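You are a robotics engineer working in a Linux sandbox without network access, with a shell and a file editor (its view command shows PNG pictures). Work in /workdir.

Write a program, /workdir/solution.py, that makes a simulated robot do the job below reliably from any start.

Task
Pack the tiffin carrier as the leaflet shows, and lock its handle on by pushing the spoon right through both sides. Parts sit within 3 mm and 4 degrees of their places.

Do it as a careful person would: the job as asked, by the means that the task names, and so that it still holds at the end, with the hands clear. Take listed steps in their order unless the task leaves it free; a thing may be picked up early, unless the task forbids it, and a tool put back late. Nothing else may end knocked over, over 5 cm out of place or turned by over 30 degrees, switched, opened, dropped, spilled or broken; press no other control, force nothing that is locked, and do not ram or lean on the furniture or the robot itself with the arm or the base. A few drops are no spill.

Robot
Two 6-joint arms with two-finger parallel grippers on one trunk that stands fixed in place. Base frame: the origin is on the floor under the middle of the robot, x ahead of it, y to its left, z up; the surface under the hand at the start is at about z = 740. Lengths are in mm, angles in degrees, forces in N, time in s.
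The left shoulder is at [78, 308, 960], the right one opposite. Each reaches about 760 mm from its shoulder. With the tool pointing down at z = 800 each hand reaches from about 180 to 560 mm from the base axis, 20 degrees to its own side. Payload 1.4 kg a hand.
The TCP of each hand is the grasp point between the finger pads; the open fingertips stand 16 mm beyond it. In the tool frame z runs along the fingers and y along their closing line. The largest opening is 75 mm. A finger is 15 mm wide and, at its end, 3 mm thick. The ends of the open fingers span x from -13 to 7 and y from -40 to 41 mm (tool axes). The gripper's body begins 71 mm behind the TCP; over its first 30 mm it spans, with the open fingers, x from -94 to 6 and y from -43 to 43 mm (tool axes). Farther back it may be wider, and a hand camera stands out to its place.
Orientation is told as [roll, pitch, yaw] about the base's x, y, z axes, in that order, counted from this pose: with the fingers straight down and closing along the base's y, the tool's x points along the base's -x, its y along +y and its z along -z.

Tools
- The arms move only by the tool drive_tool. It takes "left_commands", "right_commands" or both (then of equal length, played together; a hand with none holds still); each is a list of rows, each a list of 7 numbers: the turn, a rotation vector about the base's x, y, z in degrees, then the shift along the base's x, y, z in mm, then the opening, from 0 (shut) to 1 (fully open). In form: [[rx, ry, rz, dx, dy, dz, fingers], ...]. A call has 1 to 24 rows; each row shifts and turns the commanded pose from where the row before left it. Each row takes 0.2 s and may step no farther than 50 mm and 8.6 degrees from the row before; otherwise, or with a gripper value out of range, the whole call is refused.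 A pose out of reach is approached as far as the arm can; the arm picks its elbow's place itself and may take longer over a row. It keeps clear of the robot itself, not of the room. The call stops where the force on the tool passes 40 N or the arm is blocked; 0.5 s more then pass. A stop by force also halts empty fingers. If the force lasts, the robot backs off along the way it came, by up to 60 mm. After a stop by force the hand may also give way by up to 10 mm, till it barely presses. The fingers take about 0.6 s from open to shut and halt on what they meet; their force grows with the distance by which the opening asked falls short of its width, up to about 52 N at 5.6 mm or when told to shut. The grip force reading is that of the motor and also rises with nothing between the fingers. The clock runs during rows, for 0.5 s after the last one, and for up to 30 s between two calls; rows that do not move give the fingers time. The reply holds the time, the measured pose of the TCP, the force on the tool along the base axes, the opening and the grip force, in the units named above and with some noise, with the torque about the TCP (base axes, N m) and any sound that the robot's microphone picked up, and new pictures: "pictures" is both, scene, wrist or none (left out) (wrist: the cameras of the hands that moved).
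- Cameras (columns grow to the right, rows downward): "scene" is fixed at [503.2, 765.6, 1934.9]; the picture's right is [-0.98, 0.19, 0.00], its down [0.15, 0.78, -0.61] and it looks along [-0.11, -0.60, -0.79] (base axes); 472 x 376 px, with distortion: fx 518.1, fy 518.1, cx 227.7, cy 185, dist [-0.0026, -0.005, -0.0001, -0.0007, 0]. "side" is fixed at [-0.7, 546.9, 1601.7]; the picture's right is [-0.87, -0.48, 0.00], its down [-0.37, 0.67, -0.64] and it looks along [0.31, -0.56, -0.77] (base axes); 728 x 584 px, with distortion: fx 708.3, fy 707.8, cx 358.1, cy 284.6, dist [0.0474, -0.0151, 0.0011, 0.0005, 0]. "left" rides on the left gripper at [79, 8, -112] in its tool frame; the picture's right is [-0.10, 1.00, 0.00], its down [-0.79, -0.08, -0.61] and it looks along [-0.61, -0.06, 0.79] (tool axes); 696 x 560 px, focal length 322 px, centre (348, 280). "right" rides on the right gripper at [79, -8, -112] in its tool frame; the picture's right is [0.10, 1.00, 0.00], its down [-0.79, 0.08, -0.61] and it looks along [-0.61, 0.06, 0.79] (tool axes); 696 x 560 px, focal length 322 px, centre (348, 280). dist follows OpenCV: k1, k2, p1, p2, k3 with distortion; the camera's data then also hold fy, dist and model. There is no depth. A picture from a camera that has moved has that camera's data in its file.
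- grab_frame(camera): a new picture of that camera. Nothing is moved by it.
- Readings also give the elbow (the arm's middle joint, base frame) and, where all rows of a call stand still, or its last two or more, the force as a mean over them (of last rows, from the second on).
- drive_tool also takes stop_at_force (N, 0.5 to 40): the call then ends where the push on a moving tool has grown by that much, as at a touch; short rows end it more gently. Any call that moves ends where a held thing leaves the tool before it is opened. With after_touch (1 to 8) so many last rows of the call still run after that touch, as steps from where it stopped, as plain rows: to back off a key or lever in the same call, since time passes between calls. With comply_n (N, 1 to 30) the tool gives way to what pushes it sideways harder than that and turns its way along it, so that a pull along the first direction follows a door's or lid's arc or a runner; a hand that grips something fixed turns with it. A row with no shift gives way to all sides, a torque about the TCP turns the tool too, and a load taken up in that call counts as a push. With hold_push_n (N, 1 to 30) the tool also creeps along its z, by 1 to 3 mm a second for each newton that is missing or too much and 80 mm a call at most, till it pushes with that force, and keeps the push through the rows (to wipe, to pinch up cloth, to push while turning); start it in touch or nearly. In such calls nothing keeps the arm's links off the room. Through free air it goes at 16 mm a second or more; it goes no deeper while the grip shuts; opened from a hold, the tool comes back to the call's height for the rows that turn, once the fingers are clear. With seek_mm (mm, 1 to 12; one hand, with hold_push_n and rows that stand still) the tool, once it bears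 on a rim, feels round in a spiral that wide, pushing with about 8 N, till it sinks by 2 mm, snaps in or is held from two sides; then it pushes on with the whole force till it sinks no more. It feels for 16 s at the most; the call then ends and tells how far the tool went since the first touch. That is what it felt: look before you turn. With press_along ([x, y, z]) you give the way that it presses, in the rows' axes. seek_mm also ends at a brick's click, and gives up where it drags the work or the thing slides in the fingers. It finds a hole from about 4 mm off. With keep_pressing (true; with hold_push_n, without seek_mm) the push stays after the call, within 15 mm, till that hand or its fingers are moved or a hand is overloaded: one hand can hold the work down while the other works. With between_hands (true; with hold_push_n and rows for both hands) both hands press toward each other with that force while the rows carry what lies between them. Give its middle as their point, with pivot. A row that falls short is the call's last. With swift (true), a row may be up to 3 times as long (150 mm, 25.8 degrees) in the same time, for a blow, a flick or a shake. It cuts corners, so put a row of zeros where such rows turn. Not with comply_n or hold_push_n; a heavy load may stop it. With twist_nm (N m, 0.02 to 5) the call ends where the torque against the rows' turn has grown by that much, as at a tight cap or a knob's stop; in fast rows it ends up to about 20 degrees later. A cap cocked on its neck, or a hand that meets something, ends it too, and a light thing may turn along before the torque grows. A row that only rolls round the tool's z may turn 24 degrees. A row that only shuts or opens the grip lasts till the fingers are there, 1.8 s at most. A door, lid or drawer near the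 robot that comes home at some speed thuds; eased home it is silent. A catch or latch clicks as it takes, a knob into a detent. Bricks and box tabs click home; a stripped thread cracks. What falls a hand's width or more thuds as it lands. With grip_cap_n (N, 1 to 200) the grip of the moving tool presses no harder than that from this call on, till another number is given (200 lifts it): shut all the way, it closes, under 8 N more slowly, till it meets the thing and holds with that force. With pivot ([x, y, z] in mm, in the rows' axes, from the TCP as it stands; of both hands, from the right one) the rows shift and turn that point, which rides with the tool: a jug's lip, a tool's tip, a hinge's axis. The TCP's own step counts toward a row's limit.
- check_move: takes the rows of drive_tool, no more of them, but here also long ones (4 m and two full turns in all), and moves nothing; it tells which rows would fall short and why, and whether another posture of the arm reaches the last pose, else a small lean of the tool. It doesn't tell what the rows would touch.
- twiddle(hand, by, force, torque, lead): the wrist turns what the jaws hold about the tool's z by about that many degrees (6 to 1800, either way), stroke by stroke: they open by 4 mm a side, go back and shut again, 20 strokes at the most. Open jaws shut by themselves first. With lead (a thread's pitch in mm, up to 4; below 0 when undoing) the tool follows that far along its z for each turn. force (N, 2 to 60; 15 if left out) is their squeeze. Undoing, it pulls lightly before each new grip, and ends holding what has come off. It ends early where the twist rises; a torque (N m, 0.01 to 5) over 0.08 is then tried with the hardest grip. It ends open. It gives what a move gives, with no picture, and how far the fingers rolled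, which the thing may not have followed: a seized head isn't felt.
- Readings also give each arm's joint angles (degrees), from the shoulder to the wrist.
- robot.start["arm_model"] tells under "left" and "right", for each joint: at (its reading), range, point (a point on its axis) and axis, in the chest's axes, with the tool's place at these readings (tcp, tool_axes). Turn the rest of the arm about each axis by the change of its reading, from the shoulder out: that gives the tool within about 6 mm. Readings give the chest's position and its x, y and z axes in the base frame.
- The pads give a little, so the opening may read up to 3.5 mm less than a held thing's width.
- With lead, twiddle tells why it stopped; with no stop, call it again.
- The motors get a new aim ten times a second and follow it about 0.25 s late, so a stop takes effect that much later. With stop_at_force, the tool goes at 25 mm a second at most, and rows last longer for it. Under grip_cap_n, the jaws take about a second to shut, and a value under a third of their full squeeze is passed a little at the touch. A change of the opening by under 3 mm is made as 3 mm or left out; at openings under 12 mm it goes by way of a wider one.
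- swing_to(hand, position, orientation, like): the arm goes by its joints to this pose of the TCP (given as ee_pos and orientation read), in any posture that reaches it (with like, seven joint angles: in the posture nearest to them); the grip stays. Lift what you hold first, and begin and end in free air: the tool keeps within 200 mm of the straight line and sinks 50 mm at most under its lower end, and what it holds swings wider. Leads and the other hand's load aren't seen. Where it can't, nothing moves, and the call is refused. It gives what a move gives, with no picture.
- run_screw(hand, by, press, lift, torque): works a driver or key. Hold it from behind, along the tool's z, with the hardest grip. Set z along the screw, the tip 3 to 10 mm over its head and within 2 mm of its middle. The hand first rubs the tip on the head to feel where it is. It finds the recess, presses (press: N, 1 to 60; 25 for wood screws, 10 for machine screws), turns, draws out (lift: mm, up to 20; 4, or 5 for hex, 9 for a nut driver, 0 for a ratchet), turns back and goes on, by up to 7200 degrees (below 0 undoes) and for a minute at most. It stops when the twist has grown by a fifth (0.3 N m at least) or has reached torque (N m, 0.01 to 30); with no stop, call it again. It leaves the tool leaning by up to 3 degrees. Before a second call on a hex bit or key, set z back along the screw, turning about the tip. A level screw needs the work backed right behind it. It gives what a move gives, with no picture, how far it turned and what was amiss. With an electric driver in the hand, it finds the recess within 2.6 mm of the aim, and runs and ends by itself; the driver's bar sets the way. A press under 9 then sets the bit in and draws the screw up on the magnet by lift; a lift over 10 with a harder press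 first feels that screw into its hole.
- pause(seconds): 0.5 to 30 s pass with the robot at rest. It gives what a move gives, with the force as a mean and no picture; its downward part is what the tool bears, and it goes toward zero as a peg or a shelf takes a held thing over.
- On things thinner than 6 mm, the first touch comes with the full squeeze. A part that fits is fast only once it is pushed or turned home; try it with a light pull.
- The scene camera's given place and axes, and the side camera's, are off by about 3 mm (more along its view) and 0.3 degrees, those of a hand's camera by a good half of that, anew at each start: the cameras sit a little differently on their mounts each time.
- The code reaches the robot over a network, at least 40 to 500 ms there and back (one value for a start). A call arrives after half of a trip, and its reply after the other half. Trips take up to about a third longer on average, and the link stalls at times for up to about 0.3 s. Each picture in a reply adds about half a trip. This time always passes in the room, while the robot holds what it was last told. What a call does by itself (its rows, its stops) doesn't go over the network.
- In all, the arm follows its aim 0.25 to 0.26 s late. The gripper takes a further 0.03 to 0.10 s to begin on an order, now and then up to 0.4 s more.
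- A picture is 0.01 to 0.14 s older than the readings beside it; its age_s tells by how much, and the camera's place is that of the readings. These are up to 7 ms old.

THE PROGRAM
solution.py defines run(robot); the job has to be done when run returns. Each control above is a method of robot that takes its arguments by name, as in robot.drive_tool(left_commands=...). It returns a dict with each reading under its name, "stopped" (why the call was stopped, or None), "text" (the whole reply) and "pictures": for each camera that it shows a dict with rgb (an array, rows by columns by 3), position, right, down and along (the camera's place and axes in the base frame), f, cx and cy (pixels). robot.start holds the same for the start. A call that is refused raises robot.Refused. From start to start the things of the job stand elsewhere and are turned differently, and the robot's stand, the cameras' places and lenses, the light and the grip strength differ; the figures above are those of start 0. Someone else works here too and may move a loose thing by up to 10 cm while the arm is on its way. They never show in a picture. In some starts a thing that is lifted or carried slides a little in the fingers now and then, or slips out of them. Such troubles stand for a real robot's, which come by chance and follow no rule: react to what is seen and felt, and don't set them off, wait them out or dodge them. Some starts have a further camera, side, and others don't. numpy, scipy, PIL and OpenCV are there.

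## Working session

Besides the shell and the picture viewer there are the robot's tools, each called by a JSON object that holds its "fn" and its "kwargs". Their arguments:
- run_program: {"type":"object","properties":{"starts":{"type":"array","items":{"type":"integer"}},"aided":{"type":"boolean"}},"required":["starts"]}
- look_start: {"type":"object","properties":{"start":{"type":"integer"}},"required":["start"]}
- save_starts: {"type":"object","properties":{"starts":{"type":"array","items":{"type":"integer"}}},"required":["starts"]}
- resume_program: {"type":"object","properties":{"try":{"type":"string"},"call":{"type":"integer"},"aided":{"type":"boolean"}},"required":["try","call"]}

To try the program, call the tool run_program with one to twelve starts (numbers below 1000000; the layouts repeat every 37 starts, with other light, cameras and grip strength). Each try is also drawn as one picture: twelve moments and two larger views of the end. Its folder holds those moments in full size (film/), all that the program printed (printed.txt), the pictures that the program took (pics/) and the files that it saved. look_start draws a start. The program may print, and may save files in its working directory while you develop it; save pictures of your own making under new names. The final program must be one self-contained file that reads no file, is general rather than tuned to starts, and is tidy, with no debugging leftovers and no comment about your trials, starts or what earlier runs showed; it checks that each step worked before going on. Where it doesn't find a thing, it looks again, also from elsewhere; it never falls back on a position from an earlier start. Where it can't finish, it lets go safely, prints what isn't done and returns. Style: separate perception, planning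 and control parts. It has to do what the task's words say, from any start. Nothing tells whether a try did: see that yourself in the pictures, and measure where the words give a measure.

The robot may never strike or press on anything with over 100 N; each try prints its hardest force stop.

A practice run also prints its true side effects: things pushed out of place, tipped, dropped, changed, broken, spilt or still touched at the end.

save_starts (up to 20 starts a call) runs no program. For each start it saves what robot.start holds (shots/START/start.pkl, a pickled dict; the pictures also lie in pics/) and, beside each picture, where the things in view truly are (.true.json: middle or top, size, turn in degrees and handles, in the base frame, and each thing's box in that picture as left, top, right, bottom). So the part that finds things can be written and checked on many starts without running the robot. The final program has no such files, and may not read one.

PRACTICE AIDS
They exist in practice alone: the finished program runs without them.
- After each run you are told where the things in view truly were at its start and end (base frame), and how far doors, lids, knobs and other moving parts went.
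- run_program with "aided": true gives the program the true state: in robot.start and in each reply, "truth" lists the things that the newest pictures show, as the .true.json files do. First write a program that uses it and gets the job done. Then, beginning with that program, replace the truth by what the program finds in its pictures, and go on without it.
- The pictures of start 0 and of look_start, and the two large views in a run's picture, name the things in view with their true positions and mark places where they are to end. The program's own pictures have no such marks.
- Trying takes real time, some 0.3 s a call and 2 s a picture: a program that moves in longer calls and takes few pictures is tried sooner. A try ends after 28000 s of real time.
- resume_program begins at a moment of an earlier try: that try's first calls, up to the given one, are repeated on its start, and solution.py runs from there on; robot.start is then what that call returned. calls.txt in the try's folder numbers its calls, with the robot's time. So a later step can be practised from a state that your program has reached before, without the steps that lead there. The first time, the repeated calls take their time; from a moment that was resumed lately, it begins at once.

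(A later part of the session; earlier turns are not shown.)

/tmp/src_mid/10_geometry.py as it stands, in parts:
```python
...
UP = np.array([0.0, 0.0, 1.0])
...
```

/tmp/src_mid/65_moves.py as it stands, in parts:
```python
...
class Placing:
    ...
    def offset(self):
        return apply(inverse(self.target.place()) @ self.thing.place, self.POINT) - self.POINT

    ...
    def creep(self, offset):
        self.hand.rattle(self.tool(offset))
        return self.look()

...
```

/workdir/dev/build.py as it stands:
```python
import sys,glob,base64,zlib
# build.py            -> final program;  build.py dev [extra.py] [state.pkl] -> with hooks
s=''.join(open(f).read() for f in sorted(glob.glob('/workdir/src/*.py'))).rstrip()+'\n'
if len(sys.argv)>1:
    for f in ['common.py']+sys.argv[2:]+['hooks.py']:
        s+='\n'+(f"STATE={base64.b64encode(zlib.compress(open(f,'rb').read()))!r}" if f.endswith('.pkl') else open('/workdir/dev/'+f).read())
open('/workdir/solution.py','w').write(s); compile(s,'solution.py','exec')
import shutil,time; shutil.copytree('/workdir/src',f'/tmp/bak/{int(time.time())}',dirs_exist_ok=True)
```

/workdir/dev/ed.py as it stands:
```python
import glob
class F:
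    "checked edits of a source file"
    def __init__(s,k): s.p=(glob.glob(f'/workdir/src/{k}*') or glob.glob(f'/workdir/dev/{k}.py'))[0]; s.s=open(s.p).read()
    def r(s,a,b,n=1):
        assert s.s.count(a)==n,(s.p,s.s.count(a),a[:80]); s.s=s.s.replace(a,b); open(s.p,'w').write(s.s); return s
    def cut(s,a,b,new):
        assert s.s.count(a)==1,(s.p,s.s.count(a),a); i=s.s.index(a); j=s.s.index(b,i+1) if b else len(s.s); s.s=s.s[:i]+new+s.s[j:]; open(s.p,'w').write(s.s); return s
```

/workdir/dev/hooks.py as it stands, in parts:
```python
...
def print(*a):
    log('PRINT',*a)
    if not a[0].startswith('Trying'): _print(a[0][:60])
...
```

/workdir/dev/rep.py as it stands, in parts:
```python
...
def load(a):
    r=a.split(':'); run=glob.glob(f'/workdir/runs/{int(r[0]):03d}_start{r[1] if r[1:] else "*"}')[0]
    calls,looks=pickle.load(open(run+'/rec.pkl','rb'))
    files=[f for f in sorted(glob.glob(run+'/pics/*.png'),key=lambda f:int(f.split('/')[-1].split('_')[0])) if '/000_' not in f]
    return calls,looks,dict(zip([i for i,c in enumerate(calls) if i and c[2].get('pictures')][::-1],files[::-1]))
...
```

{"fn": "run_program", "kwargs": {"starts": [134,140,141,142,143,144,145,146,147,148,149,150]}}

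```text
start 134: the program ran to its end; ended at 897 s after 456 calls; force stops 0; side effects: none; picture: runs/031_start134/film.png
truly, at the start (base frame, mm): tiffin frame middle [500.0, -12.0, 846.0], turned -77.0 degrees; rice tin middle [363.0, 152.0, 762.0], turned 80.0 degrees; spinach tin middle [468.0, -323.0, 762.0], turned 77.0 degrees; bean tin middle [520.0, 175.0, 762.0], turned 8.0 degrees; empty tin middle [476.0, -167.0, 762.0], turned -97.0 degrees; curd cup middle [355.0, -26.0, 753.0], turned 167.0 degrees; pickle cup middle [341.0, -321.0, 753.0], turned 132.0 degrees; tiffin lid middle [336.0, -162.0, 753.0], turned -170.0 degrees; tiffin handle middle [614.0, 103.0, 774.0], turned -89.0 degrees; locking spoon middle [637.0, -142.0, 760.0], turned -95.0 degrees; spoon rest middle [638.0, -130.0, 750.0], turned -95.0 degrees
truly, at the end (base frame, mm): tiffin frame middle [407.0, -57.0, 846.0], turned -124.0 degrees; rice tin middle [407.0, -58.0, 770.0], turned -5.0 degrees; spinach tin middle [407.0, -57.0, 809.0], turned 123.0 degrees; bean tin middle [407.0, -57.0, 848.0], turned -42.0 degrees; empty tin middle [407.0, -57.0, 887.0], turned -52.0 degrees; curd cup middle [420.0, -38.0, 885.0], turned 133.0 degrees; pickle cup middle [393.0, -78.0, 885.0], turned -171.0 degrees; tiffin lid middle [407.0, -56.0, 917.0], turned 166.0 degrees; tiffin handle middle [407.0, -56.0, 954.0], turned -124.0 degrees; locking spoon middle [398.0, -70.0, 931.0], turned -124.0 degrees
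The carrier is packed and its handle is locked on.

start 140: the program ran to its end; ended at 1124 s after 494 calls; force stops 0; side effects: none; picture: runs/031_start140/film.png
truly, at the start (base frame, mm): tiffin frame middle [403.0, -79.0, 846.0], turned -95.0 degrees; rice tin middle [270.0, 147.0, 762.0], turned -103.0 degrees; spinach tin middle [264.0, -260.0, 762.0], turned 37.0 degrees; bean tin middle [421.0, 140.0, 762.0], turned -116.0 degrees; empty tin middle [421.0, -238.0, 762.0], turned -97.0 degrees; curd cup middle [471.0, -382.0, 753.0], turned -65.0 degrees; pickle cup middle [306.0, -417.0, 753.0], turned -178.0 degrees; tiffin lid middle [227.0, -19.0, 753.0], turned -83.0 degrees; tiffin handle middle [588.0, 186.0, 774.0], turned 7.0 degrees; locking spoon middle [521.0, -133.0, 760.0], turned -89.0 degrees; spoon rest middle [521.0, -120.0, 750.0], turned -89.0 degrees; tiffin leaflet middle [660.0, -127.0, 873.0], turned -89.0 degrees
truly, at the end (base frame, mm): tiffin frame middle [405.0, -76.0, 846.0], turned -123.0 degrees; rice tin middle [404.0, -76.0, 770.0], turned -109.0 degrees; spinach tin middle [404.0, -76.0, 809.0], turned -159.0 degrees; bean tin middle [405.0, -76.0, 848.0], turned 175.0 degrees; empty tin middle [405.0, -77.0, 887.0], turned -124.0 degrees; curd cup middle [418.0, -58.0, 885.0], turned 60.0 degrees; pickle cup middle [391.0, -98.0, 885.0], turned 76.0 degrees; tiffin lid middle [405.0, -78.0, 917.0], turned 26.0 degrees; tiffin handle middle [405.0, -76.0, 954.0], turned 57.0 degrees; locking spoon middle [397.0, -90.0, 931.0], turned -123.0 degrees; spoon rest middle [521.0, -120.0, 750.0], turned -89.0 degrees
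The carrier is packed and its handle is locked on.

start 141: the program ran to its end; ended at 864 s after 407 calls; force stops 0; side effects: none; picture: runs/031_start141/film.png
truly, at the start (base frame, mm): tiffin frame middle [405.0, -101.0, 846.0], turned -88.0 degrees; rice tin middle [279.0, 155.0, 762.0], turned -157.0 degrees; spinach tin middle [240.0, -212.0, 762.0], turned 127.0 degrees; bean tin middle [442.0, 63.0, 762.0], turned -81.0 degrees; empty tin middle [341.0, -426.0, 762.0], turned 167.0 degrees; curd cup middle [397.0, -216.0, 753.0], turned -123.0 degrees; pickle cup middle [223.0, -395.0, 753.0], turned 72.0 degrees; tiffin lid middle [259.0, -18.0, 753.0], turned 103.0 degrees; tiffin handle middle [584.0, 149.0, 774.0], turned 102.0 degrees; locking spoon middle [517.0, -240.0, 760.0], turned -86.0 degrees; spoon rest middle [516.0, -227.0, 750.0], turned -86.0 degrees; tiffin leaflet middle [664.0, -158.0, 873.0], turned -92.0 degrees
truly, at the end (base frame, mm): tiffin frame middle [403.0, -101.0, 846.0], turned -88.0 degrees; rice tin middle [403.0, -101.0, 770.0], turned -116.0 degrees; spinach tin middle [402.0, -102.0, 809.0], turned -49.0 degrees; bean tin middle [402.0, -102.0, 848.0], turned -98.0 degrees; empty tin middle [402.0, -101.0, 887.0], turned -44.0 degrees; curd cup middle [401.0, -76.0, 885.0], turned -107.0 degrees; pickle cup middle [403.0, -126.0, 885.0], turned 165.0 degrees; tiffin lid middle [402.0, -100.0, 917.0], turned 19.0 degrees; tiffin handle middle [404.0, -100.0, 954.0], turned 93.0 degrees; locking spoon middle [404.0, -120.0, 931.0], turned -87.0 degrees; spoon rest middle [516.0, -227.0, 750.0], turned -86.0 degrees
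The carrier is packed and its handle is locked on.

start 142: the program ran to its end; ended at 1077 s after 507 calls; force stops 0; side effects: none; picture: runs/031_start142/film.png
truly, at the start (base frame, mm): tiffin frame middle [460.0, -122.0, 846.0], turned -73.0 degrees; rice tin middle [292.0, 62.0, 762.0], turned -78.0 degrees; spinach tin middle [317.0, -285.0, 762.0], turned -107.0 degrees; bean tin middle [455.0, 40.0, 762.0], turned 102.0 degrees; empty tin middle [474.0, -331.0, 762.0], turned -93.0 degrees; curd cup middle [326.0, -447.0, 753.0], turned 30.0 degrees; pickle cup middle [466.0, -474.0, 753.0], turned 162.0 degrees; tiffin lid middle [312.0, -130.0, 753.0], turned -88.0 degrees; tiffin handle middle [718.0, 96.0, 774.0], turned 134.0 degrees; locking spoon middle [572.0, -249.0, 760.0], turned -87.0 degrees; spoon rest middle [571.0, -236.0, 750.0], turned -87.0 degrees
truly, at the end (base frame, mm): tiffin frame middle [466.0, -177.0, 846.0], turned -131.0 degrees; rice tin middle [466.0, -176.0, 770.0], turned -91.0 degrees; spinach tin middle [465.0, -176.0, 809.0], turned 53.0 degrees; bean tin middle [465.0, -176.0, 848.0], turned 68.0 degrees; empty tin middle [466.0, -175.0, 887.0], turned -56.0 degrees; curd cup middle [480.0, -158.0, 885.0], turned 178.0 degrees; pickle cup middle [451.0, -194.0, 885.0], turned -170.0 degrees; tiffin lid middle [466.0, -176.0, 917.0], turned -175.0 degrees; tiffin handle middle [467.0, -176.0, 954.0], turned -131.0 degrees; locking spoon middle [457.0, -188.0, 931.0], turned -131.0 degrees; spoon rest middle [571.0, -236.0, 750.0], turned -87.0 degrees
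The carrier is packed and its handle is locked on.

start 143: the program ran to its end; ended at 1276 s after 605 calls; force stops 0; side effects: none; picture: runs/031_start143/film.png
truly, at the start (base frame, mm): tiffin frame middle [420.0, -167.0, 846.0], turned 86.0 degrees; rice tin middle [282.0, 155.0, 762.0], turned -142.0 degrees; spinach tin middle [258.0, -252.0, 762.0], turned 166.0 degrees; bean tin middle [447.0, 24.0, 762.0], turned -87.0 degrees; empty tin middle [533.0, -406.0, 762.0], turned 107.0 degrees; curd cup middle [405.0, -300.0, 753.0], turned -13.0 degrees; pickle cup middle [232.0, -128.0, 753.0], turned 72.0 degrees; tiffin lid middle [294.0, -12.0, 753.0], turned -56.0 degrees; tiffin handle middle [506.0, 163.0, 774.0], turned 159.0 degrees; locking spoon middle [522.0, -211.0, 760.0], turned -87.0 degrees; spoon rest middle [522.0, -199.0, 750.0], turned -87.0 degrees; tiffin leaflet middle [666.0, -103.0, 873.0], turned -90.0 degrees
truly, at the end (base frame, mm): tiffin frame middle [420.0, -166.0, 846.0], turned 49.0 degrees; rice tin middle [420.0, -166.0, 770.0], turned -139.0 degrees; spinach tin middle [420.0, -166.0, 809.0], turned 144.0 degrees; bean tin middle [419.0, -166.0, 848.0], turned -95.0 degrees; empty tin middle [419.0, -166.0, 887.0], turned 139.0 degrees; curd cup middle [436.0, -147.0, 885.0], turned -156.0 degrees; pickle cup middle [403.0, -184.0, 885.0], turned 90.0 degrees; tiffin lid middle [420.0, -165.0, 917.0], turned -93.0 degrees; tiffin handle middle [420.0, -166.0, 954.0], turned -131.0 degrees; locking spoon middle [408.0, -178.0, 931.0], turned -131.0 degrees; spoon rest middle [522.0, -199.0, 750.0], turned -87.0 degrees
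The carrier is packed and its handle is locked on.

start 144: the program ran to its end; ended at 1059 s after 478 calls; force stops 0; side effects: none; picture: runs/031_start144/film.png
truly, at the start (base frame, mm): tiffin frame middle [476.0, -126.0, 846.0], turned -93.0 degrees; rice tin middle [358.0, 109.0, 762.0], turned -77.0 degrees; spinach tin middle [312.0, -326.0, 762.0], turned 101.0 degrees; bean tin middle [683.0, 86.0, 762.0], turned 119.0 degrees; empty tin middle [466.0, -367.0, 762.0], turned 115.0 degrees; curd cup middle [358.0, -165.0, 753.0], turned -46.0 degrees; pickle cup middle [338.0, -474.0, 753.0], turned 68.0 degrees; tiffin lid middle [322.0, -39.0, 753.0], turned 167.0 degrees; tiffin handle middle [534.0, 128.0, 774.0], turned -106.0 degrees; locking spoon middle [575.0, -224.0, 760.0], turned -91.0 degrees; spoon rest middle [575.0, -212.0, 750.0], turned -91.0 degrees
truly, at the end (base frame, mm): tiffin frame middle [479.0, -216.0, 846.0], turned -139.0 degrees; rice tin middle [480.0, -216.0, 770.0], turned -22.0 degrees; spinach tin middle [481.0, -216.0, 809.0], turned -121.0 degrees; bean tin middle [481.0, -216.0, 848.0], turned 104.0 degrees; empty tin middle [480.0, -215.0, 887.0], turned 174.0 degrees; curd cup middle [497.0, -200.0, 885.0], turned 33.0 degrees; pickle cup middle [462.0, -232.0, 885.0], turned -152.0 degrees; tiffin lid middle [480.0, -215.0, 917.0], turned 121.0 degrees; tiffin handle middle [480.0, -215.0, 954.0], turned -139.0 degrees; locking spoon middle [467.0, -226.0, 931.0], turned -139.0 degrees; spoon rest middle [575.0, -212.0, 750.0], turned -91.0 degrees
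The carrier is packed and its handle is locked on.

start 145: the program ran to its end; ended at 1132 s after 526 calls; force stops 0; side effects: none; picture: runs/031_start145/film.png
truly, at the start (base frame, mm): tiffin frame middle [394.0, -3.0, 846.0], turned 162.0 degrees; rice tin middle [280.0, 223.0, 762.0], turned -115.0 degrees; spinach tin middle [316.0, -175.0, 762.0], turned -58.0 degrees; bean tin middle [489.0, 158.0, 762.0], turned -93.0 degrees; empty tin middle [490.0, -302.0, 762.0], turned -9.0 degrees; curd cup middle [194.0, -266.0, 753.0], turned 12.0 degrees; pickle cup middle [382.0, -294.0, 753.0], turned -6.0 degrees; tiffin lid middle [243.0, 21.0, 753.0], turned 10.0 degrees; tiffin handle middle [433.0, 286.0, 774.0], turned -1.0 degrees; locking spoon middle [522.0, -131.0, 760.0], turned -89.0 degrees; spoon rest middle [522.0, -119.0, 750.0], turned -89.0 degrees; tiffin leaflet middle [664.0, -22.0, 873.0], turned -90.0 degrees
truly, at the end (base frame, mm): tiffin frame middle [377.0, -31.0, 846.0], turned -117.0 degrees; rice tin middle [377.0, -32.0, 770.0], turned -172.0 degrees; spinach tin middle [377.0, -31.0, 809.0], turned -85.0 degrees; bean tin middle [378.0, -31.0, 848.0], turned -139.0 degrees; empty tin middle [377.0, -31.0, 887.0], turned 28.0 degrees; curd cup middle [388.0, -11.0, 885.0], turned -35.0 degrees; pickle cup middle [366.0, -53.0, 885.0], turned 58.0 degrees; tiffin lid middle [378.0, -31.0, 917.0], turned -37.0 degrees; tiffin handle middle [377.0, -32.0, 954.0], turned 63.0 degrees; locking spoon middle [370.0, -47.0, 931.0], turned -117.0 degrees; spoon rest middle [522.0, -119.0, 750.0], turned -89.0 degrees
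The carrier is packed and its handle is locked on.

start 146: the program ran to its end; ended at 1024 s after 512 calls; force stops 0; side effects: none; picture: runs/031_start146/film.png
truly, at the start (base frame, mm): tiffin frame middle [455.0, -2.0, 846.0], turned -100.0 degrees; rice tin middle [348.0, 209.0, 762.0], turned -128.0 degrees; spinach tin middle [315.0, -135.0, 762.0], turned -90.0 degrees; bean tin middle [515.0, 184.0, 762.0], turned 96.0 degrees; empty tin middle [460.0, -156.0, 762.0], turned 119.0 degrees; curd cup middle [337.0, -264.0, 753.0], turned -176.0 degrees; pickle cup middle [455.0, -304.0, 753.0], turned 119.0 degrees; tiffin lid middle [300.0, 20.0, 753.0], turned 165.0 degrees; tiffin handle middle [567.0, 288.0, 774.0], turned -2.0 degrees; locking spoon middle [587.0, -111.0, 760.0], turned -91.0 degrees; spoon rest middle [588.0, -99.0, 750.0], turned -91.0 degrees
truly, at the end (base frame, mm): tiffin frame middle [431.0, -32.0, 846.0], turned -128.0 degrees; rice tin middle [431.0, -31.0, 770.0], turned 91.0 degrees; spinach tin middle [432.0, -31.0, 809.0], turned -97.0 degrees; bean tin middle [432.0, -31.0, 848.0], turned 44.0 degrees; empty tin middle [432.0, -30.0, 887.0], turned 157.0 degrees; curd cup middle [445.0, -13.0, 885.0], turned -62.0 degrees; pickle cup middle [416.0, -50.0, 885.0], turned 172.0 degrees; tiffin lid middle [432.0, -30.0, 917.0], turned 138.0 degrees; tiffin handle middle [431.0, -31.0, 954.0], turned 52.0 degrees; locking spoon middle [421.0, -44.0, 931.0], turned -128.0 degrees
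The carrier is packed and its handle is locked on.

start 147: the program ran to its end; ended at 1092 s after 486 calls; force stops 0; side effects: none; picture: runs/031_start147/film.png
truly, at the start (base frame, mm): tiffin frame middle [453.0, -67.0, 846.0], turned 6.0 degrees; rice tin middle [389.0, 252.0, 762.0], turned 56.0 degrees; spinach tin middle [296.0, -69.0, 762.0], turned 125.0 degrees; bean tin middle [494.0, 95.0, 762.0], turned 2.0 degrees; empty tin middle [402.0, -250.0, 762.0], turned -68.0 degrees; curd cup middle [271.0, -224.0, 753.0], turned -133.0 degrees; pickle cup middle [280.0, -308.0, 753.0], turned 54.0 degrees; tiffin lid middle [293.0, 100.0, 753.0], turned -85.0 degrees; tiffin handle middle [662.0, 221.0, 774.0], turned -156.0 degrees; locking spoon middle [552.0, -176.0, 760.0], turned -92.0 degrees; spoon rest middle [553.0, -164.0, 750.0], turned -92.0 degrees; tiffin leaflet middle [711.0, -100.0, 873.0], turned -90.0 degrees
truly, at the end (base frame, mm): tiffin frame middle [454.0, -67.0, 846.0], turned 5.0 degrees; rice tin middle [454.0, -67.0, 770.0], turned 81.0 degrees; spinach tin middle [455.0, -67.0, 809.0], turned -9.0 degrees; bean tin middle [454.0, -67.0, 848.0], turned 3.0 degrees; empty tin middle [454.0, -66.0, 887.0], turned -87.0 degrees; curd cup middle [477.0, -64.0, 885.0], turned 143.0 degrees; pickle cup middle [430.0, -69.0, 885.0], turned 141.0 degrees; tiffin lid middle [454.0, -66.0, 917.0], turned -131.0 degrees; tiffin handle middle [455.0, -66.0, 954.0], turned -175.0 degrees; locking spoon middle [438.0, -68.0, 931.0], turned -175.0 degrees; spoon rest middle [552.0, -164.0, 750.0], turned -92.0 degrees
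The carrier is packed and its handle is locked on.

start 148: the program ran to its end; ended at 797 s after 415 calls; force stops 0; side effects: none; picture: runs/031_start148/film.png
truly, at the start (base frame, mm): tiffin frame middle [461.0, -24.0, 846.0], turned -72.0 degrees; rice tin middle [339.0, 236.0, 762.0], turned 9.0 degrees; spinach tin middle [288.0, -172.0, 762.0], turned -125.0 degrees; bean tin middle [493.0, 150.0, 762.0], turned -170.0 degrees; empty tin middle [447.0, -229.0, 762.0], turned -160.0 degrees; curd cup middle [474.0, -352.0, 753.0], turned -3.0 degrees; pickle cup middle [400.0, -355.0, 753.0], turned 122.0 degrees; tiffin lid middle [307.0, 43.0, 753.0], turned 166.0 degrees; tiffin handle middle [521.0, 250.0, 774.0], turned 178.0 degrees; locking spoon middle [570.0, -127.0, 760.0], turned -90.0 degrees; spoon rest middle [570.0, -115.0, 750.0], turned -90.0 degrees
truly, at the end (base frame, mm): tiffin frame middle [400.0, -67.0, 846.0], turned -125.0 degrees; rice tin middle [401.0, -68.0, 770.0], turned -144.0 degrees; spinach tin middle [401.0, -67.0, 809.0], turned -141.0 degrees; bean tin middle [401.0, -67.0, 848.0], turned 141.0 degrees; empty tin middle [400.0, -68.0, 887.0], turned 171.0 degrees; curd cup middle [413.0, -48.0, 885.0], turned 124.0 degrees; pickle cup middle [386.0, -88.0, 885.0], turned 179.0 degrees; tiffin lid middle [400.0, -68.0, 917.0], turned 147.0 degrees; tiffin handle middle [401.0, -67.0, 954.0], turned -124.0 degrees; locking spoon middle [390.0, -81.0, 931.0], turned -125.0 degrees
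The carrier is packed and its handle is locked on.

start 149: the program ran to its end; ended at 929 s after 467 calls; force stops 0; side effects: none; picture: runs/031_start149/film.png
truly, at the start (base frame, mm): tiffin frame middle [448.0, -23.0, 846.0], turned -83.0 degrees; rice tin middle [329.0, 270.0, 762.0], turned 15.0 degrees; spinach tin middle [304.0, -93.0, 762.0], turned -104.0 degrees; bean tin middle [477.0, 145.0, 762.0], turned 9.0 degrees; empty tin middle [345.0, -234.0, 762.0], turned -87.0 degrees; curd cup middle [287.0, -335.0, 753.0], turned -58.0 degrees; pickle cup middle [444.0, -374.0, 753.0], turned 57.0 degrees; tiffin lid middle [302.0, 107.0, 753.0], turned -105.0 degrees; tiffin handle middle [568.0, 269.0, 774.0], turned 172.0 degrees; locking spoon middle [517.0, -200.0, 760.0], turned -119.0 degrees; spoon rest middle [523.0, -189.0, 750.0], turned -119.0 degrees
truly, at the end (base frame, mm): tiffin frame middle [437.0, -85.0, 846.0], turned -132.0 degrees; rice tin middle [437.0, -84.0, 770.0], turned -162.0 degrees; spinach tin middle [438.0, -84.0, 809.0], turned -121.0 degrees; bean tin middle [438.0, -84.0, 848.0], turned -38.0 degrees; empty tin middle [437.0, -84.0, 887.0], turned -93.0 degrees; curd cup middle [453.0, -66.0, 885.0], turned 70.0 degrees; pickle cup middle [421.0, -103.0, 885.0], turned -155.0 degrees; tiffin lid middle [438.0, -85.0, 917.0], turned -137.0 degrees; tiffin handle middle [438.0, -84.0, 954.0], turned -132.0 degrees; locking spoon middle [426.0, -97.0, 931.0], turned -132.0 degrees; spoon rest middle [523.0, -189.0, 750.0], turned -119.0 degrees
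The carrier is packed and its handle is locked on.

start 150: the program ran to its end; ended at 974 s after 449 calls; force stops 0; side effects: none; picture: runs/031_start150/film.png
truly, at the start (base frame, mm): tiffin frame middle [467.0, -58.0, 846.0], turned -92.0 degrees; rice tin middle [337.0, 154.0, 762.0], turned 116.0 degrees; spinach tin middle [316.0, -274.0, 762.0], turned -73.0 degrees; bean tin middle [514.0, 109.0, 762.0], turned 34.0 degrees; empty tin middle [461.0, -263.0, 762.0], turned -86.0 degrees; curd cup middle [568.0, -331.0, 753.0], turned -63.0 degrees; pickle cup middle [473.0, -405.0, 753.0], turned -38.0 degrees; tiffin lid middle [316.0, -19.0, 753.0], turned -92.0 degrees; tiffin handle middle [533.0, 218.0, 774.0], turned -179.0 degrees; locking spoon middle [563.0, -182.0, 760.0], turned -89.0 degrees; spoon rest middle [562.0, -170.0, 750.0], turned -89.0 degrees
truly, at the end (base frame, mm): tiffin frame middle [430.0, -79.0, 846.0], turned -124.0 degrees; rice tin middle [430.0, -78.0, 770.0], turned 72.0 degrees; spinach tin middle [430.0, -78.0, 809.0], turned 47.0 degrees; bean tin middle [431.0, -78.0, 848.0], turned -1.0 degrees; empty tin middle [431.0, -79.0, 887.0], turned -45.0 degrees; curd cup middle [443.0, -59.0, 885.0], turned -7.0 degrees; pickle cup middle [418.0, -99.0, 885.0], turned 11.0 degrees; tiffin lid middle [431.0, -78.0, 917.0], turned -116.0 degrees; tiffin handle middle [431.0, -78.0, 954.0], turned -124.0 degrees; locking spoon middle [423.0, -92.0, 931.0], turned -125.0 degrees; spoon rest middle [562.0, -170.0, 750.0], turned -89.0 degrees
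The carrier is packed and its handle is locked on.
```

```bash
cd /workdir; dev/ov 31; grep -h "SITS.*spoon" runs/03[01]_*/log.txt | sed -E 's/ +/ /g; s/spoon.*//' | tr '\n' ';'; sed -n '/^def packing_targets/,/^class /p' src/50_planning.py | head -40; python3 - <<'E'
import json
d=json.load(open('/workdir/shots/0/pics/000_scene.true.json')) if __import__('os').path.exists('/workdir/shots/0/pics/000_scene.true.json') else None
print(str(d)[:300])
E
```

```text
134: 252 !curd;
140:  71 spinach tin ?;391 handle does not go over the uprights.;
141: 
142: 424 spoon sticks in the slot.;
143: 228 SLIP;266 !curd;293 !curd;319 !curd;342 !curd;370 !curd;578 !spoo;
144: 450 !spoo;
145: 156 empty tin ?;278 !curd;459 spoon sticks in the slot.;
146:  99 !rice;298 !curd;
147: 253 !curd;306 SLIP;
148: 
149: 438 !spoo;
150:  18 frame ?;
450 SITS False [-2.4 0.2 0.3] ;477 SITS True [-1.3 0.1 0.3] ;434 SITS True [-0.6 1.0 0.4] ;551 SITS True [-0.2 0.8 0.3] ;385 SITS True [-1.5 0.3 0.4] ;512 SITS False [-1.6 0.6 0.2] ;538 SITS True [-0.1 0.7 0.2] ;419 SITS True [ 0.5 -0.5 0.3] ;466 SITS False [-3.2 -0.9 0.2] ;495 SITS False [-2.3 -0.1 0.2] ;524 SITS False [-0.9 -1.6 0.2] ;549 SITS True [-0.7 -0.7 0.0] ;434 SITS True [-0.8 1.2 0.3] ;398 SITS True [ 0.5 0.3 0.2] ;391 SITS False [ 1.4 1.0 0.2] ;422 SITS True [-0.5 0.5 0.2] ;506 SITS True [-0.1 0.1 0.3] ;454 SITS True [-1.3 -0.2 0.2] ;492 SITS True [-0.4 0.5 0.2] ;405 SITS True [ 1.3 -0.6 0.1] ;505 SITS True [-1.4 0.5 0.4] ;578 SITS False [-1.5 1.6 0.2] ;603 SITS True [-1.4 -0.3 0.3] ;450 SITS False [-2.0 0.7 0.3] ;476 SITS True [-1.2 -0.5 0.2] ;524 SITS True [ 0.4 0.9 0.3] ;510 SITS True [-0.7 -0.6 0.2] ;484 SITS True [-1.2 0.0 0.2] ;413 SITS True [ 1.0 -0.2 0.2] ;438 SITS False [-2.3 -0.5 0.2] ;465 SITS True [-1.1 0.1 0.2] ;447 SITS True [-0.7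 0.9 0.2] ;def packing_targets(things):
    """The leaflet's steps in their order. The spoon's bowl ends on the frame's +x side."""
    frame = below = things["frame"]
    targets, height = {}, FRAME_FLOOR
    for name in ("rice tin", "spinach tin", "bean tin", "empty tin"):
        targets[name] = Target(UP * height, side_ways(height), below=below, frame=frame)
        below, height = things[name], height + TIN_PITCH
    for name, x in (("pickle cup", 24), ("curd cup", -24)):
        offset = x, 0, height - TIN_PITCH + TIN_FLOOR
        targets[name] = Target(offset, [[UP * 50]], below=below, frame=frame)
    targets["lid"] = Target(UP * height, side_ways(height), below=below, frame=frame)
    targets["handle"] = Target(UP * HANDLE_SEAT, [[UP * 62]], (0, 180), frame, frame)
    targets["spoon"] = Target((17, 0, SPOON_SEAT), [[(150, 0, 0)]], (0,), frame, frame)
    return targets


Plan = collections.namedtuple("Plan", "cost side spin grip target yaw way", defaults=[None] * 6)
NO_PLAN = Plan(np.inf)


def cheapest(plans):
    return min(plans, key=lambda plan: plan.cost, default=NO_PLAN)


class Carry:
{'time_s': 0.0, 'things': [{'name': 'tiffin frame', 'centre': [461.0, -24.0, 846.0], 'size': [116.0, 114.0, 212.0], 'yaw': -72.0, 'tilt': 0, 'foot_top_z': [740.0, 952.0], 'box': [165, 158, 208, 242]}, {'name': 'rice tin', 'centre': [339.0, 236.0, 762.0], 'size': [106.0, 106.0, 44.0], 'yaw': 9.0, 'ti
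```

View /workdir/runs/031_start142/film.png

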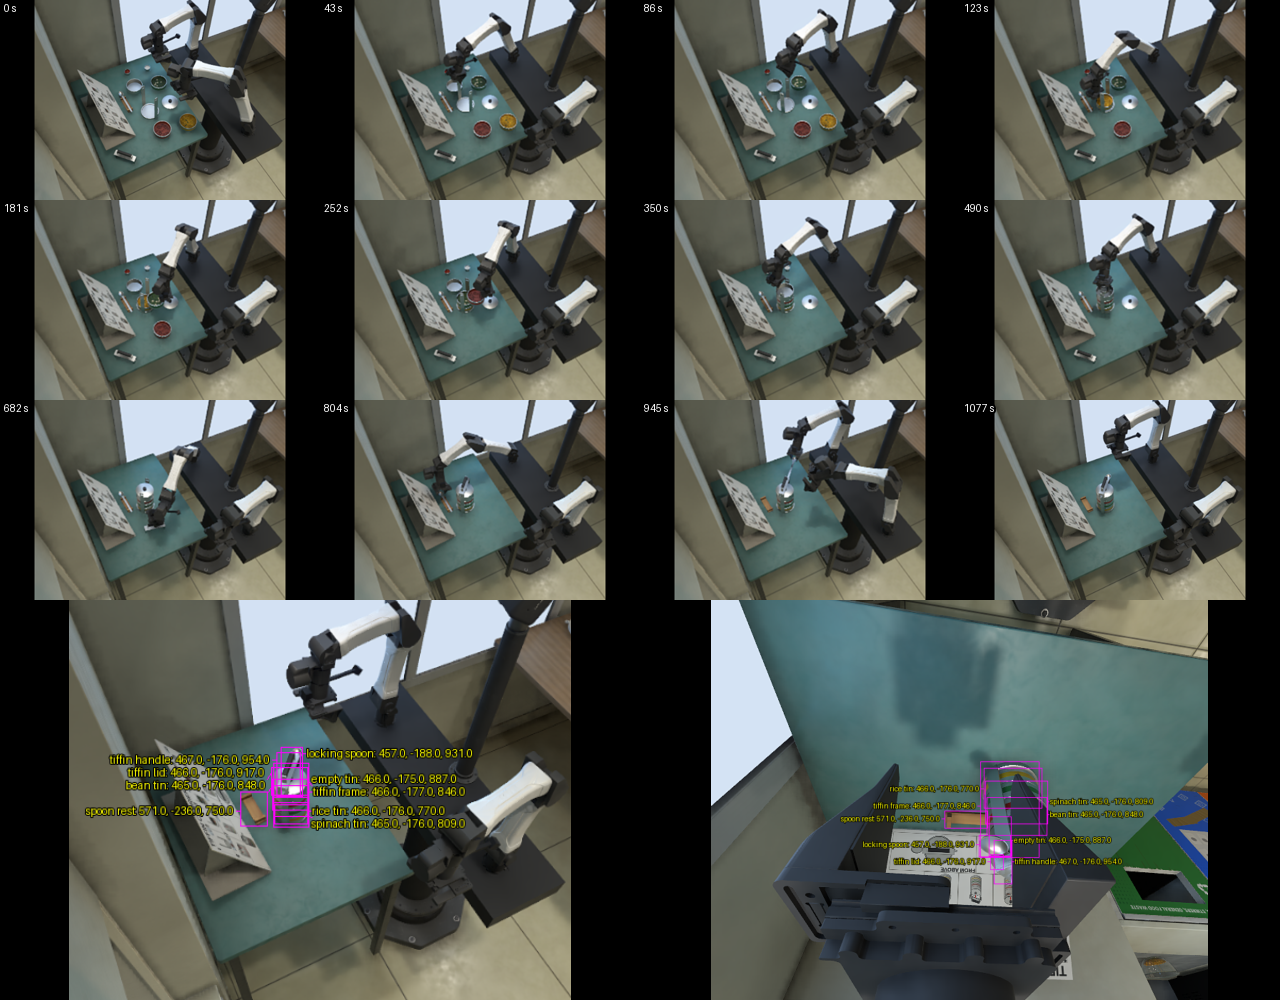

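```bash
cd /workdir && for k in pickle curd; do echo $k; for d in runs/026_* runs/03[01]_*; do echo -n "${d##*start}"; grep -h "SITS.*$k" $d/log.txt | sed -E 's/.*SITS (T|F)[a-z]* \[ *([-0-9.]+) +([-0-9.]+) .*/(\2,\3)/' | tr -d '\n'; echo -n ' '; done; echo; done; dev/lq 31:143 246 296 | sed -E 's/(fram|empt|lid|hand|spoo) [0-9]+ //g' | cut -c1-200
```

```text
pickle
116(0.1,0.9) 117(-0.3,-0.1) 118(1.8,0.2)(2.7,0.6)(0.6,0.6) 119(1.0,0.1) 120(0.7,0.9) 121(-0.8,-0.5) 122(0.1,-0.4) 123(-0.9,0.3) 124(-1.7,0.4)(0.9,-0.1) 125(0.3,0.6) 126(0.6,0.2) 127(-0.4,0.5) 128(1.5,-1.1)(1.5,-0.0) 129(1.4,1.2) 130(0.2,0.3) 131(1.4,-0.7) 132(1.0,1.0) 133(0.6,0.5) 134(1.8,0.0)(0.4,0.4) 135(-0.6,1.0) 136(3.5,-0.3)(1.0,-0.8) 137(1.5,0.0) 138(0.6,0.8) 139(1.7,0.2)(0.1,0.6) 134(0.9,0.8) 140(1.1,0.3) 141(0.9,-0.5) 142(-0.9,-0.4) 143(0.8,0.2) 144(-0.5,0.7) 145(0.4,0.4) 146(-0.3,-0.1) 147(-0.5,-0.7) 148(-0.0,1.0) 149(0.1,-0.5) 150(-0.9,0.2) 
curd
116(-0.2,0.9) 117(-2.0,1.5)(-0.5,1.0) 118(-0.2,0.0) 119(-1.4,-0.9)(0.4,-0.0) 120(-1.9,0.4)(0.6,0.5) 121(-2.4,0.2)(0.0,0.6) 122(-1.8,0.2)(0.0,-0.3) 123(-2.2,0.9)(0.7,0.2) 124(-0.6,-0.2) 125(-1.8,2.0)(0.4,0.7) 126(0.4,0.1) 127(-0.5,0.1) 128(-0.8,0.9) 129(-1.3,0.3) 130(-0.7,0.9) 131(-1.3,-0.3) 132(-3.1,0.2)(-0.5,-0.2) 133(0.3,0.3) 134(-1.3,0.9) 135(-2.4,-0.2)(-0.1,0.1) 136(-0.3,0.2) 137(-1.5,1.5)(-0.3,0.3) 138(-0.7,1.1) 139(0.7,0.6) 134(-0.9,1.6)(-0.2,1.2) 140(-1.1,1.2) 141(-1.0,-0.1) 142(0.0,-0.2) 143(1.6,0.4)(0.2,2.5)(2.8,0.5)(1.0,-0.3)(1.0,1.3)(-0.1,1.1) 144(-0.3,0.6) 145(-1.6,0.7)(-0.0,0.8) 146(-1.9,0.2)(0.0,0.0) 147(-0.0,-2.8)(-0.1,-0.3) 148(-1.1,-0.1) 149(-1.1,-0.9) 150(-1.2,-0.4) 
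246 R [0.5 -1.2 -0.2] 247 fingers r 0 -> 39.1 59.1 248 slide r[1.5 -0 1.9]
249 look r curd 53 e [52 217.2 27.1] t4.2
249 PLAN curd cup right 22 direct yaw 180 t35 way [0 0 50] 250 travel r[-0.7 0.3 1.1]
251 look r curd 55 e [-24 -1.1 183.7] t0.6 252 R [0.4 2.3 0.1] 253 slide r[-0.3 -0.2 0.1]
254 look r e [-22.9 0 141.5] t0.2 255 R [-0.5 -1.9 0.2] 256 R [-0.4 1.2 0.7] 257 R [0.2 -0 0.8]
258 look r e [-23.4 0.8 140.3] t0.1 259 R [0.1 0.2 1]
260 look r e [-23.9 0.5 133.8] t0.2 261 fingers r 50 -> 50 0 262 slide r[-0.1 0.2 -1.9]
263 look r  264 fingers r 75 -> 75 0.1 265 travel r[0.8 -0.9 -0.5]
266 look r pick 83 curd 48  e [-22.4 0.4 132.9] t3.6
266 SITS False [1.6 0.4 0.9] curd c est [-22.4 0.4 132.9] t3.6
266 PLAN curd cup right 24 direct yaw 180 t36 way [0 0 50] 267 fingers r 50 -> 50 0.1 268 travel r[-1.4 0.5 0.1]
269 look r pick 87 curd 57  e [-23 0.6 132.3] t3.4 270 slide r[-0.3 -0.8 -0.8]
271 look r curd 73  e [-23.5 1 131.8] t3.4 272 slide r[0.1 -0.3 -0.8]
273 look r e [-23.5 1 131.7] t3.4 274 R [-0.4 -0.6 -2.3] 275 R [-0.9 1.1 0.1] 276 R [-0.3 0.8 0.9] 277 fingers r 0 -> 38.2 58.4
277 PLAN curd cup right 16 direct yaw 180 t36 way [0 0 50] 278 slide r[1.4 -0.5 0.7]
279 look r e [-24.3 1.7 142.2] t0.2 280 R [0.6 1.8 0.2] 281 R [-1 0.4 0.8]
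282 look r e [-23.2 -0.8 140.4] t0.1 283 R [0.9 -1.7 0.9] 284 R [-0.8 1.9 -0.2] 285 R [0 0.9 0.9] 286 R [0.5 -0 0.4]
287 look r e [-23.8 0.5 133.5] t0.2 288 fingers r 50 -> 50.4 0 289 slide r[-0.5 1.4 -0.9]
290 look r pick 87 curd 71  291 fingers r 75 -> 75 0 292 travel r[0.1 -0.4 -1.4]
293 look r pick 79 curd 47  e [-22.5 2.1 132.3] t3.4
293 SITS False [0.2 2.5 0] curd c est [-23.8 2.5 132] t0
293 PLAN curd cup right 24 direct yaw 180 t36 way [0 0 50] 294 fingers r 50 -> 50 0.1 295 travel r[-1.8 0.9 -1.5]
296 look r curd 62 pick 90  e [-23.9 2.4 132.1] t0 
```

```bash
cd /workdir/dev && python3 - <<'E'
from ed import F
F('65').r("""            self.creep(UP * 0.5)
            if abs(self.offset()[0]) < 0.8:
""","""            self.creep((0.7, 0, 0.5))
            if -0.3 < self.offset()[0] < 1.3:
""")
E
cd ..; dev/lq 31:140 362 412 | sed -E 's/(fram|empt|lid|spoo) [0-9]+ //g; s/R \[[^]]*\]/R/g' | grep -v "look l" | cut -c1-120;  python3 dev/build.py dev
```

```text
362 slide r[-0.9 -0.2 -0.4]
364 look r hand 81 e [2 -2.4 221.4] t3.7 365 R
367 look r hand 82 e [2.8 0.1 219] t3.6 368 R 369 R
371 look r hand 82 e [-0.9 1.6 211.9] t3.4 372 R
374 look r hand 82 e [-1.2 2.1 211.9] t1.5 375 slide r[-0.5 1.2 -0.4]
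377 look r hand 81  e [-3.4 2 222.3] t0.2 378 slide r[-0.1 -0 -0.5]
380 look r hand 80 e [2.4 -0.9 220.4] t3.7 381 R 382 R
384 look r hand 80 e [2 -0.3 218.9] t3.4 385 R 386 R
388 look r hand 81 e [-0.1 1.6 212.9] t3.7 389 R
391 look r hand 81 e [-0.7 3.8 211.7] t1.5
391 PRINT Trying again: the handle does not go over the uprights. 392 slide r[0.6 0.1 1.5]
392 PLAN handle right 12 direct yaw 180 t64 way [0 0 62] 393 travel l[-0.7 1.5 0.2] 394 travel l[0.5 0.4 0.1]
396 look r hand 81 e [-2.3 4.6 245.2] t2.1 397 slide r[0.1 -1.3 0]
399 look r hand 81 e [4.1 0.1 220.5] t3.1 400 R 401 R 402 R
404 look r hand 80 e [2.6 -0.4 219.4] t3.6 405 R 406 R
408 look r hand 81 e [0 0.5 211.8] t3.4 409 R
411 look r hand 79 e [-0.2 -0.2 201.5] t0.3 412 slide r[0.1 -0.6 2.2] 
```

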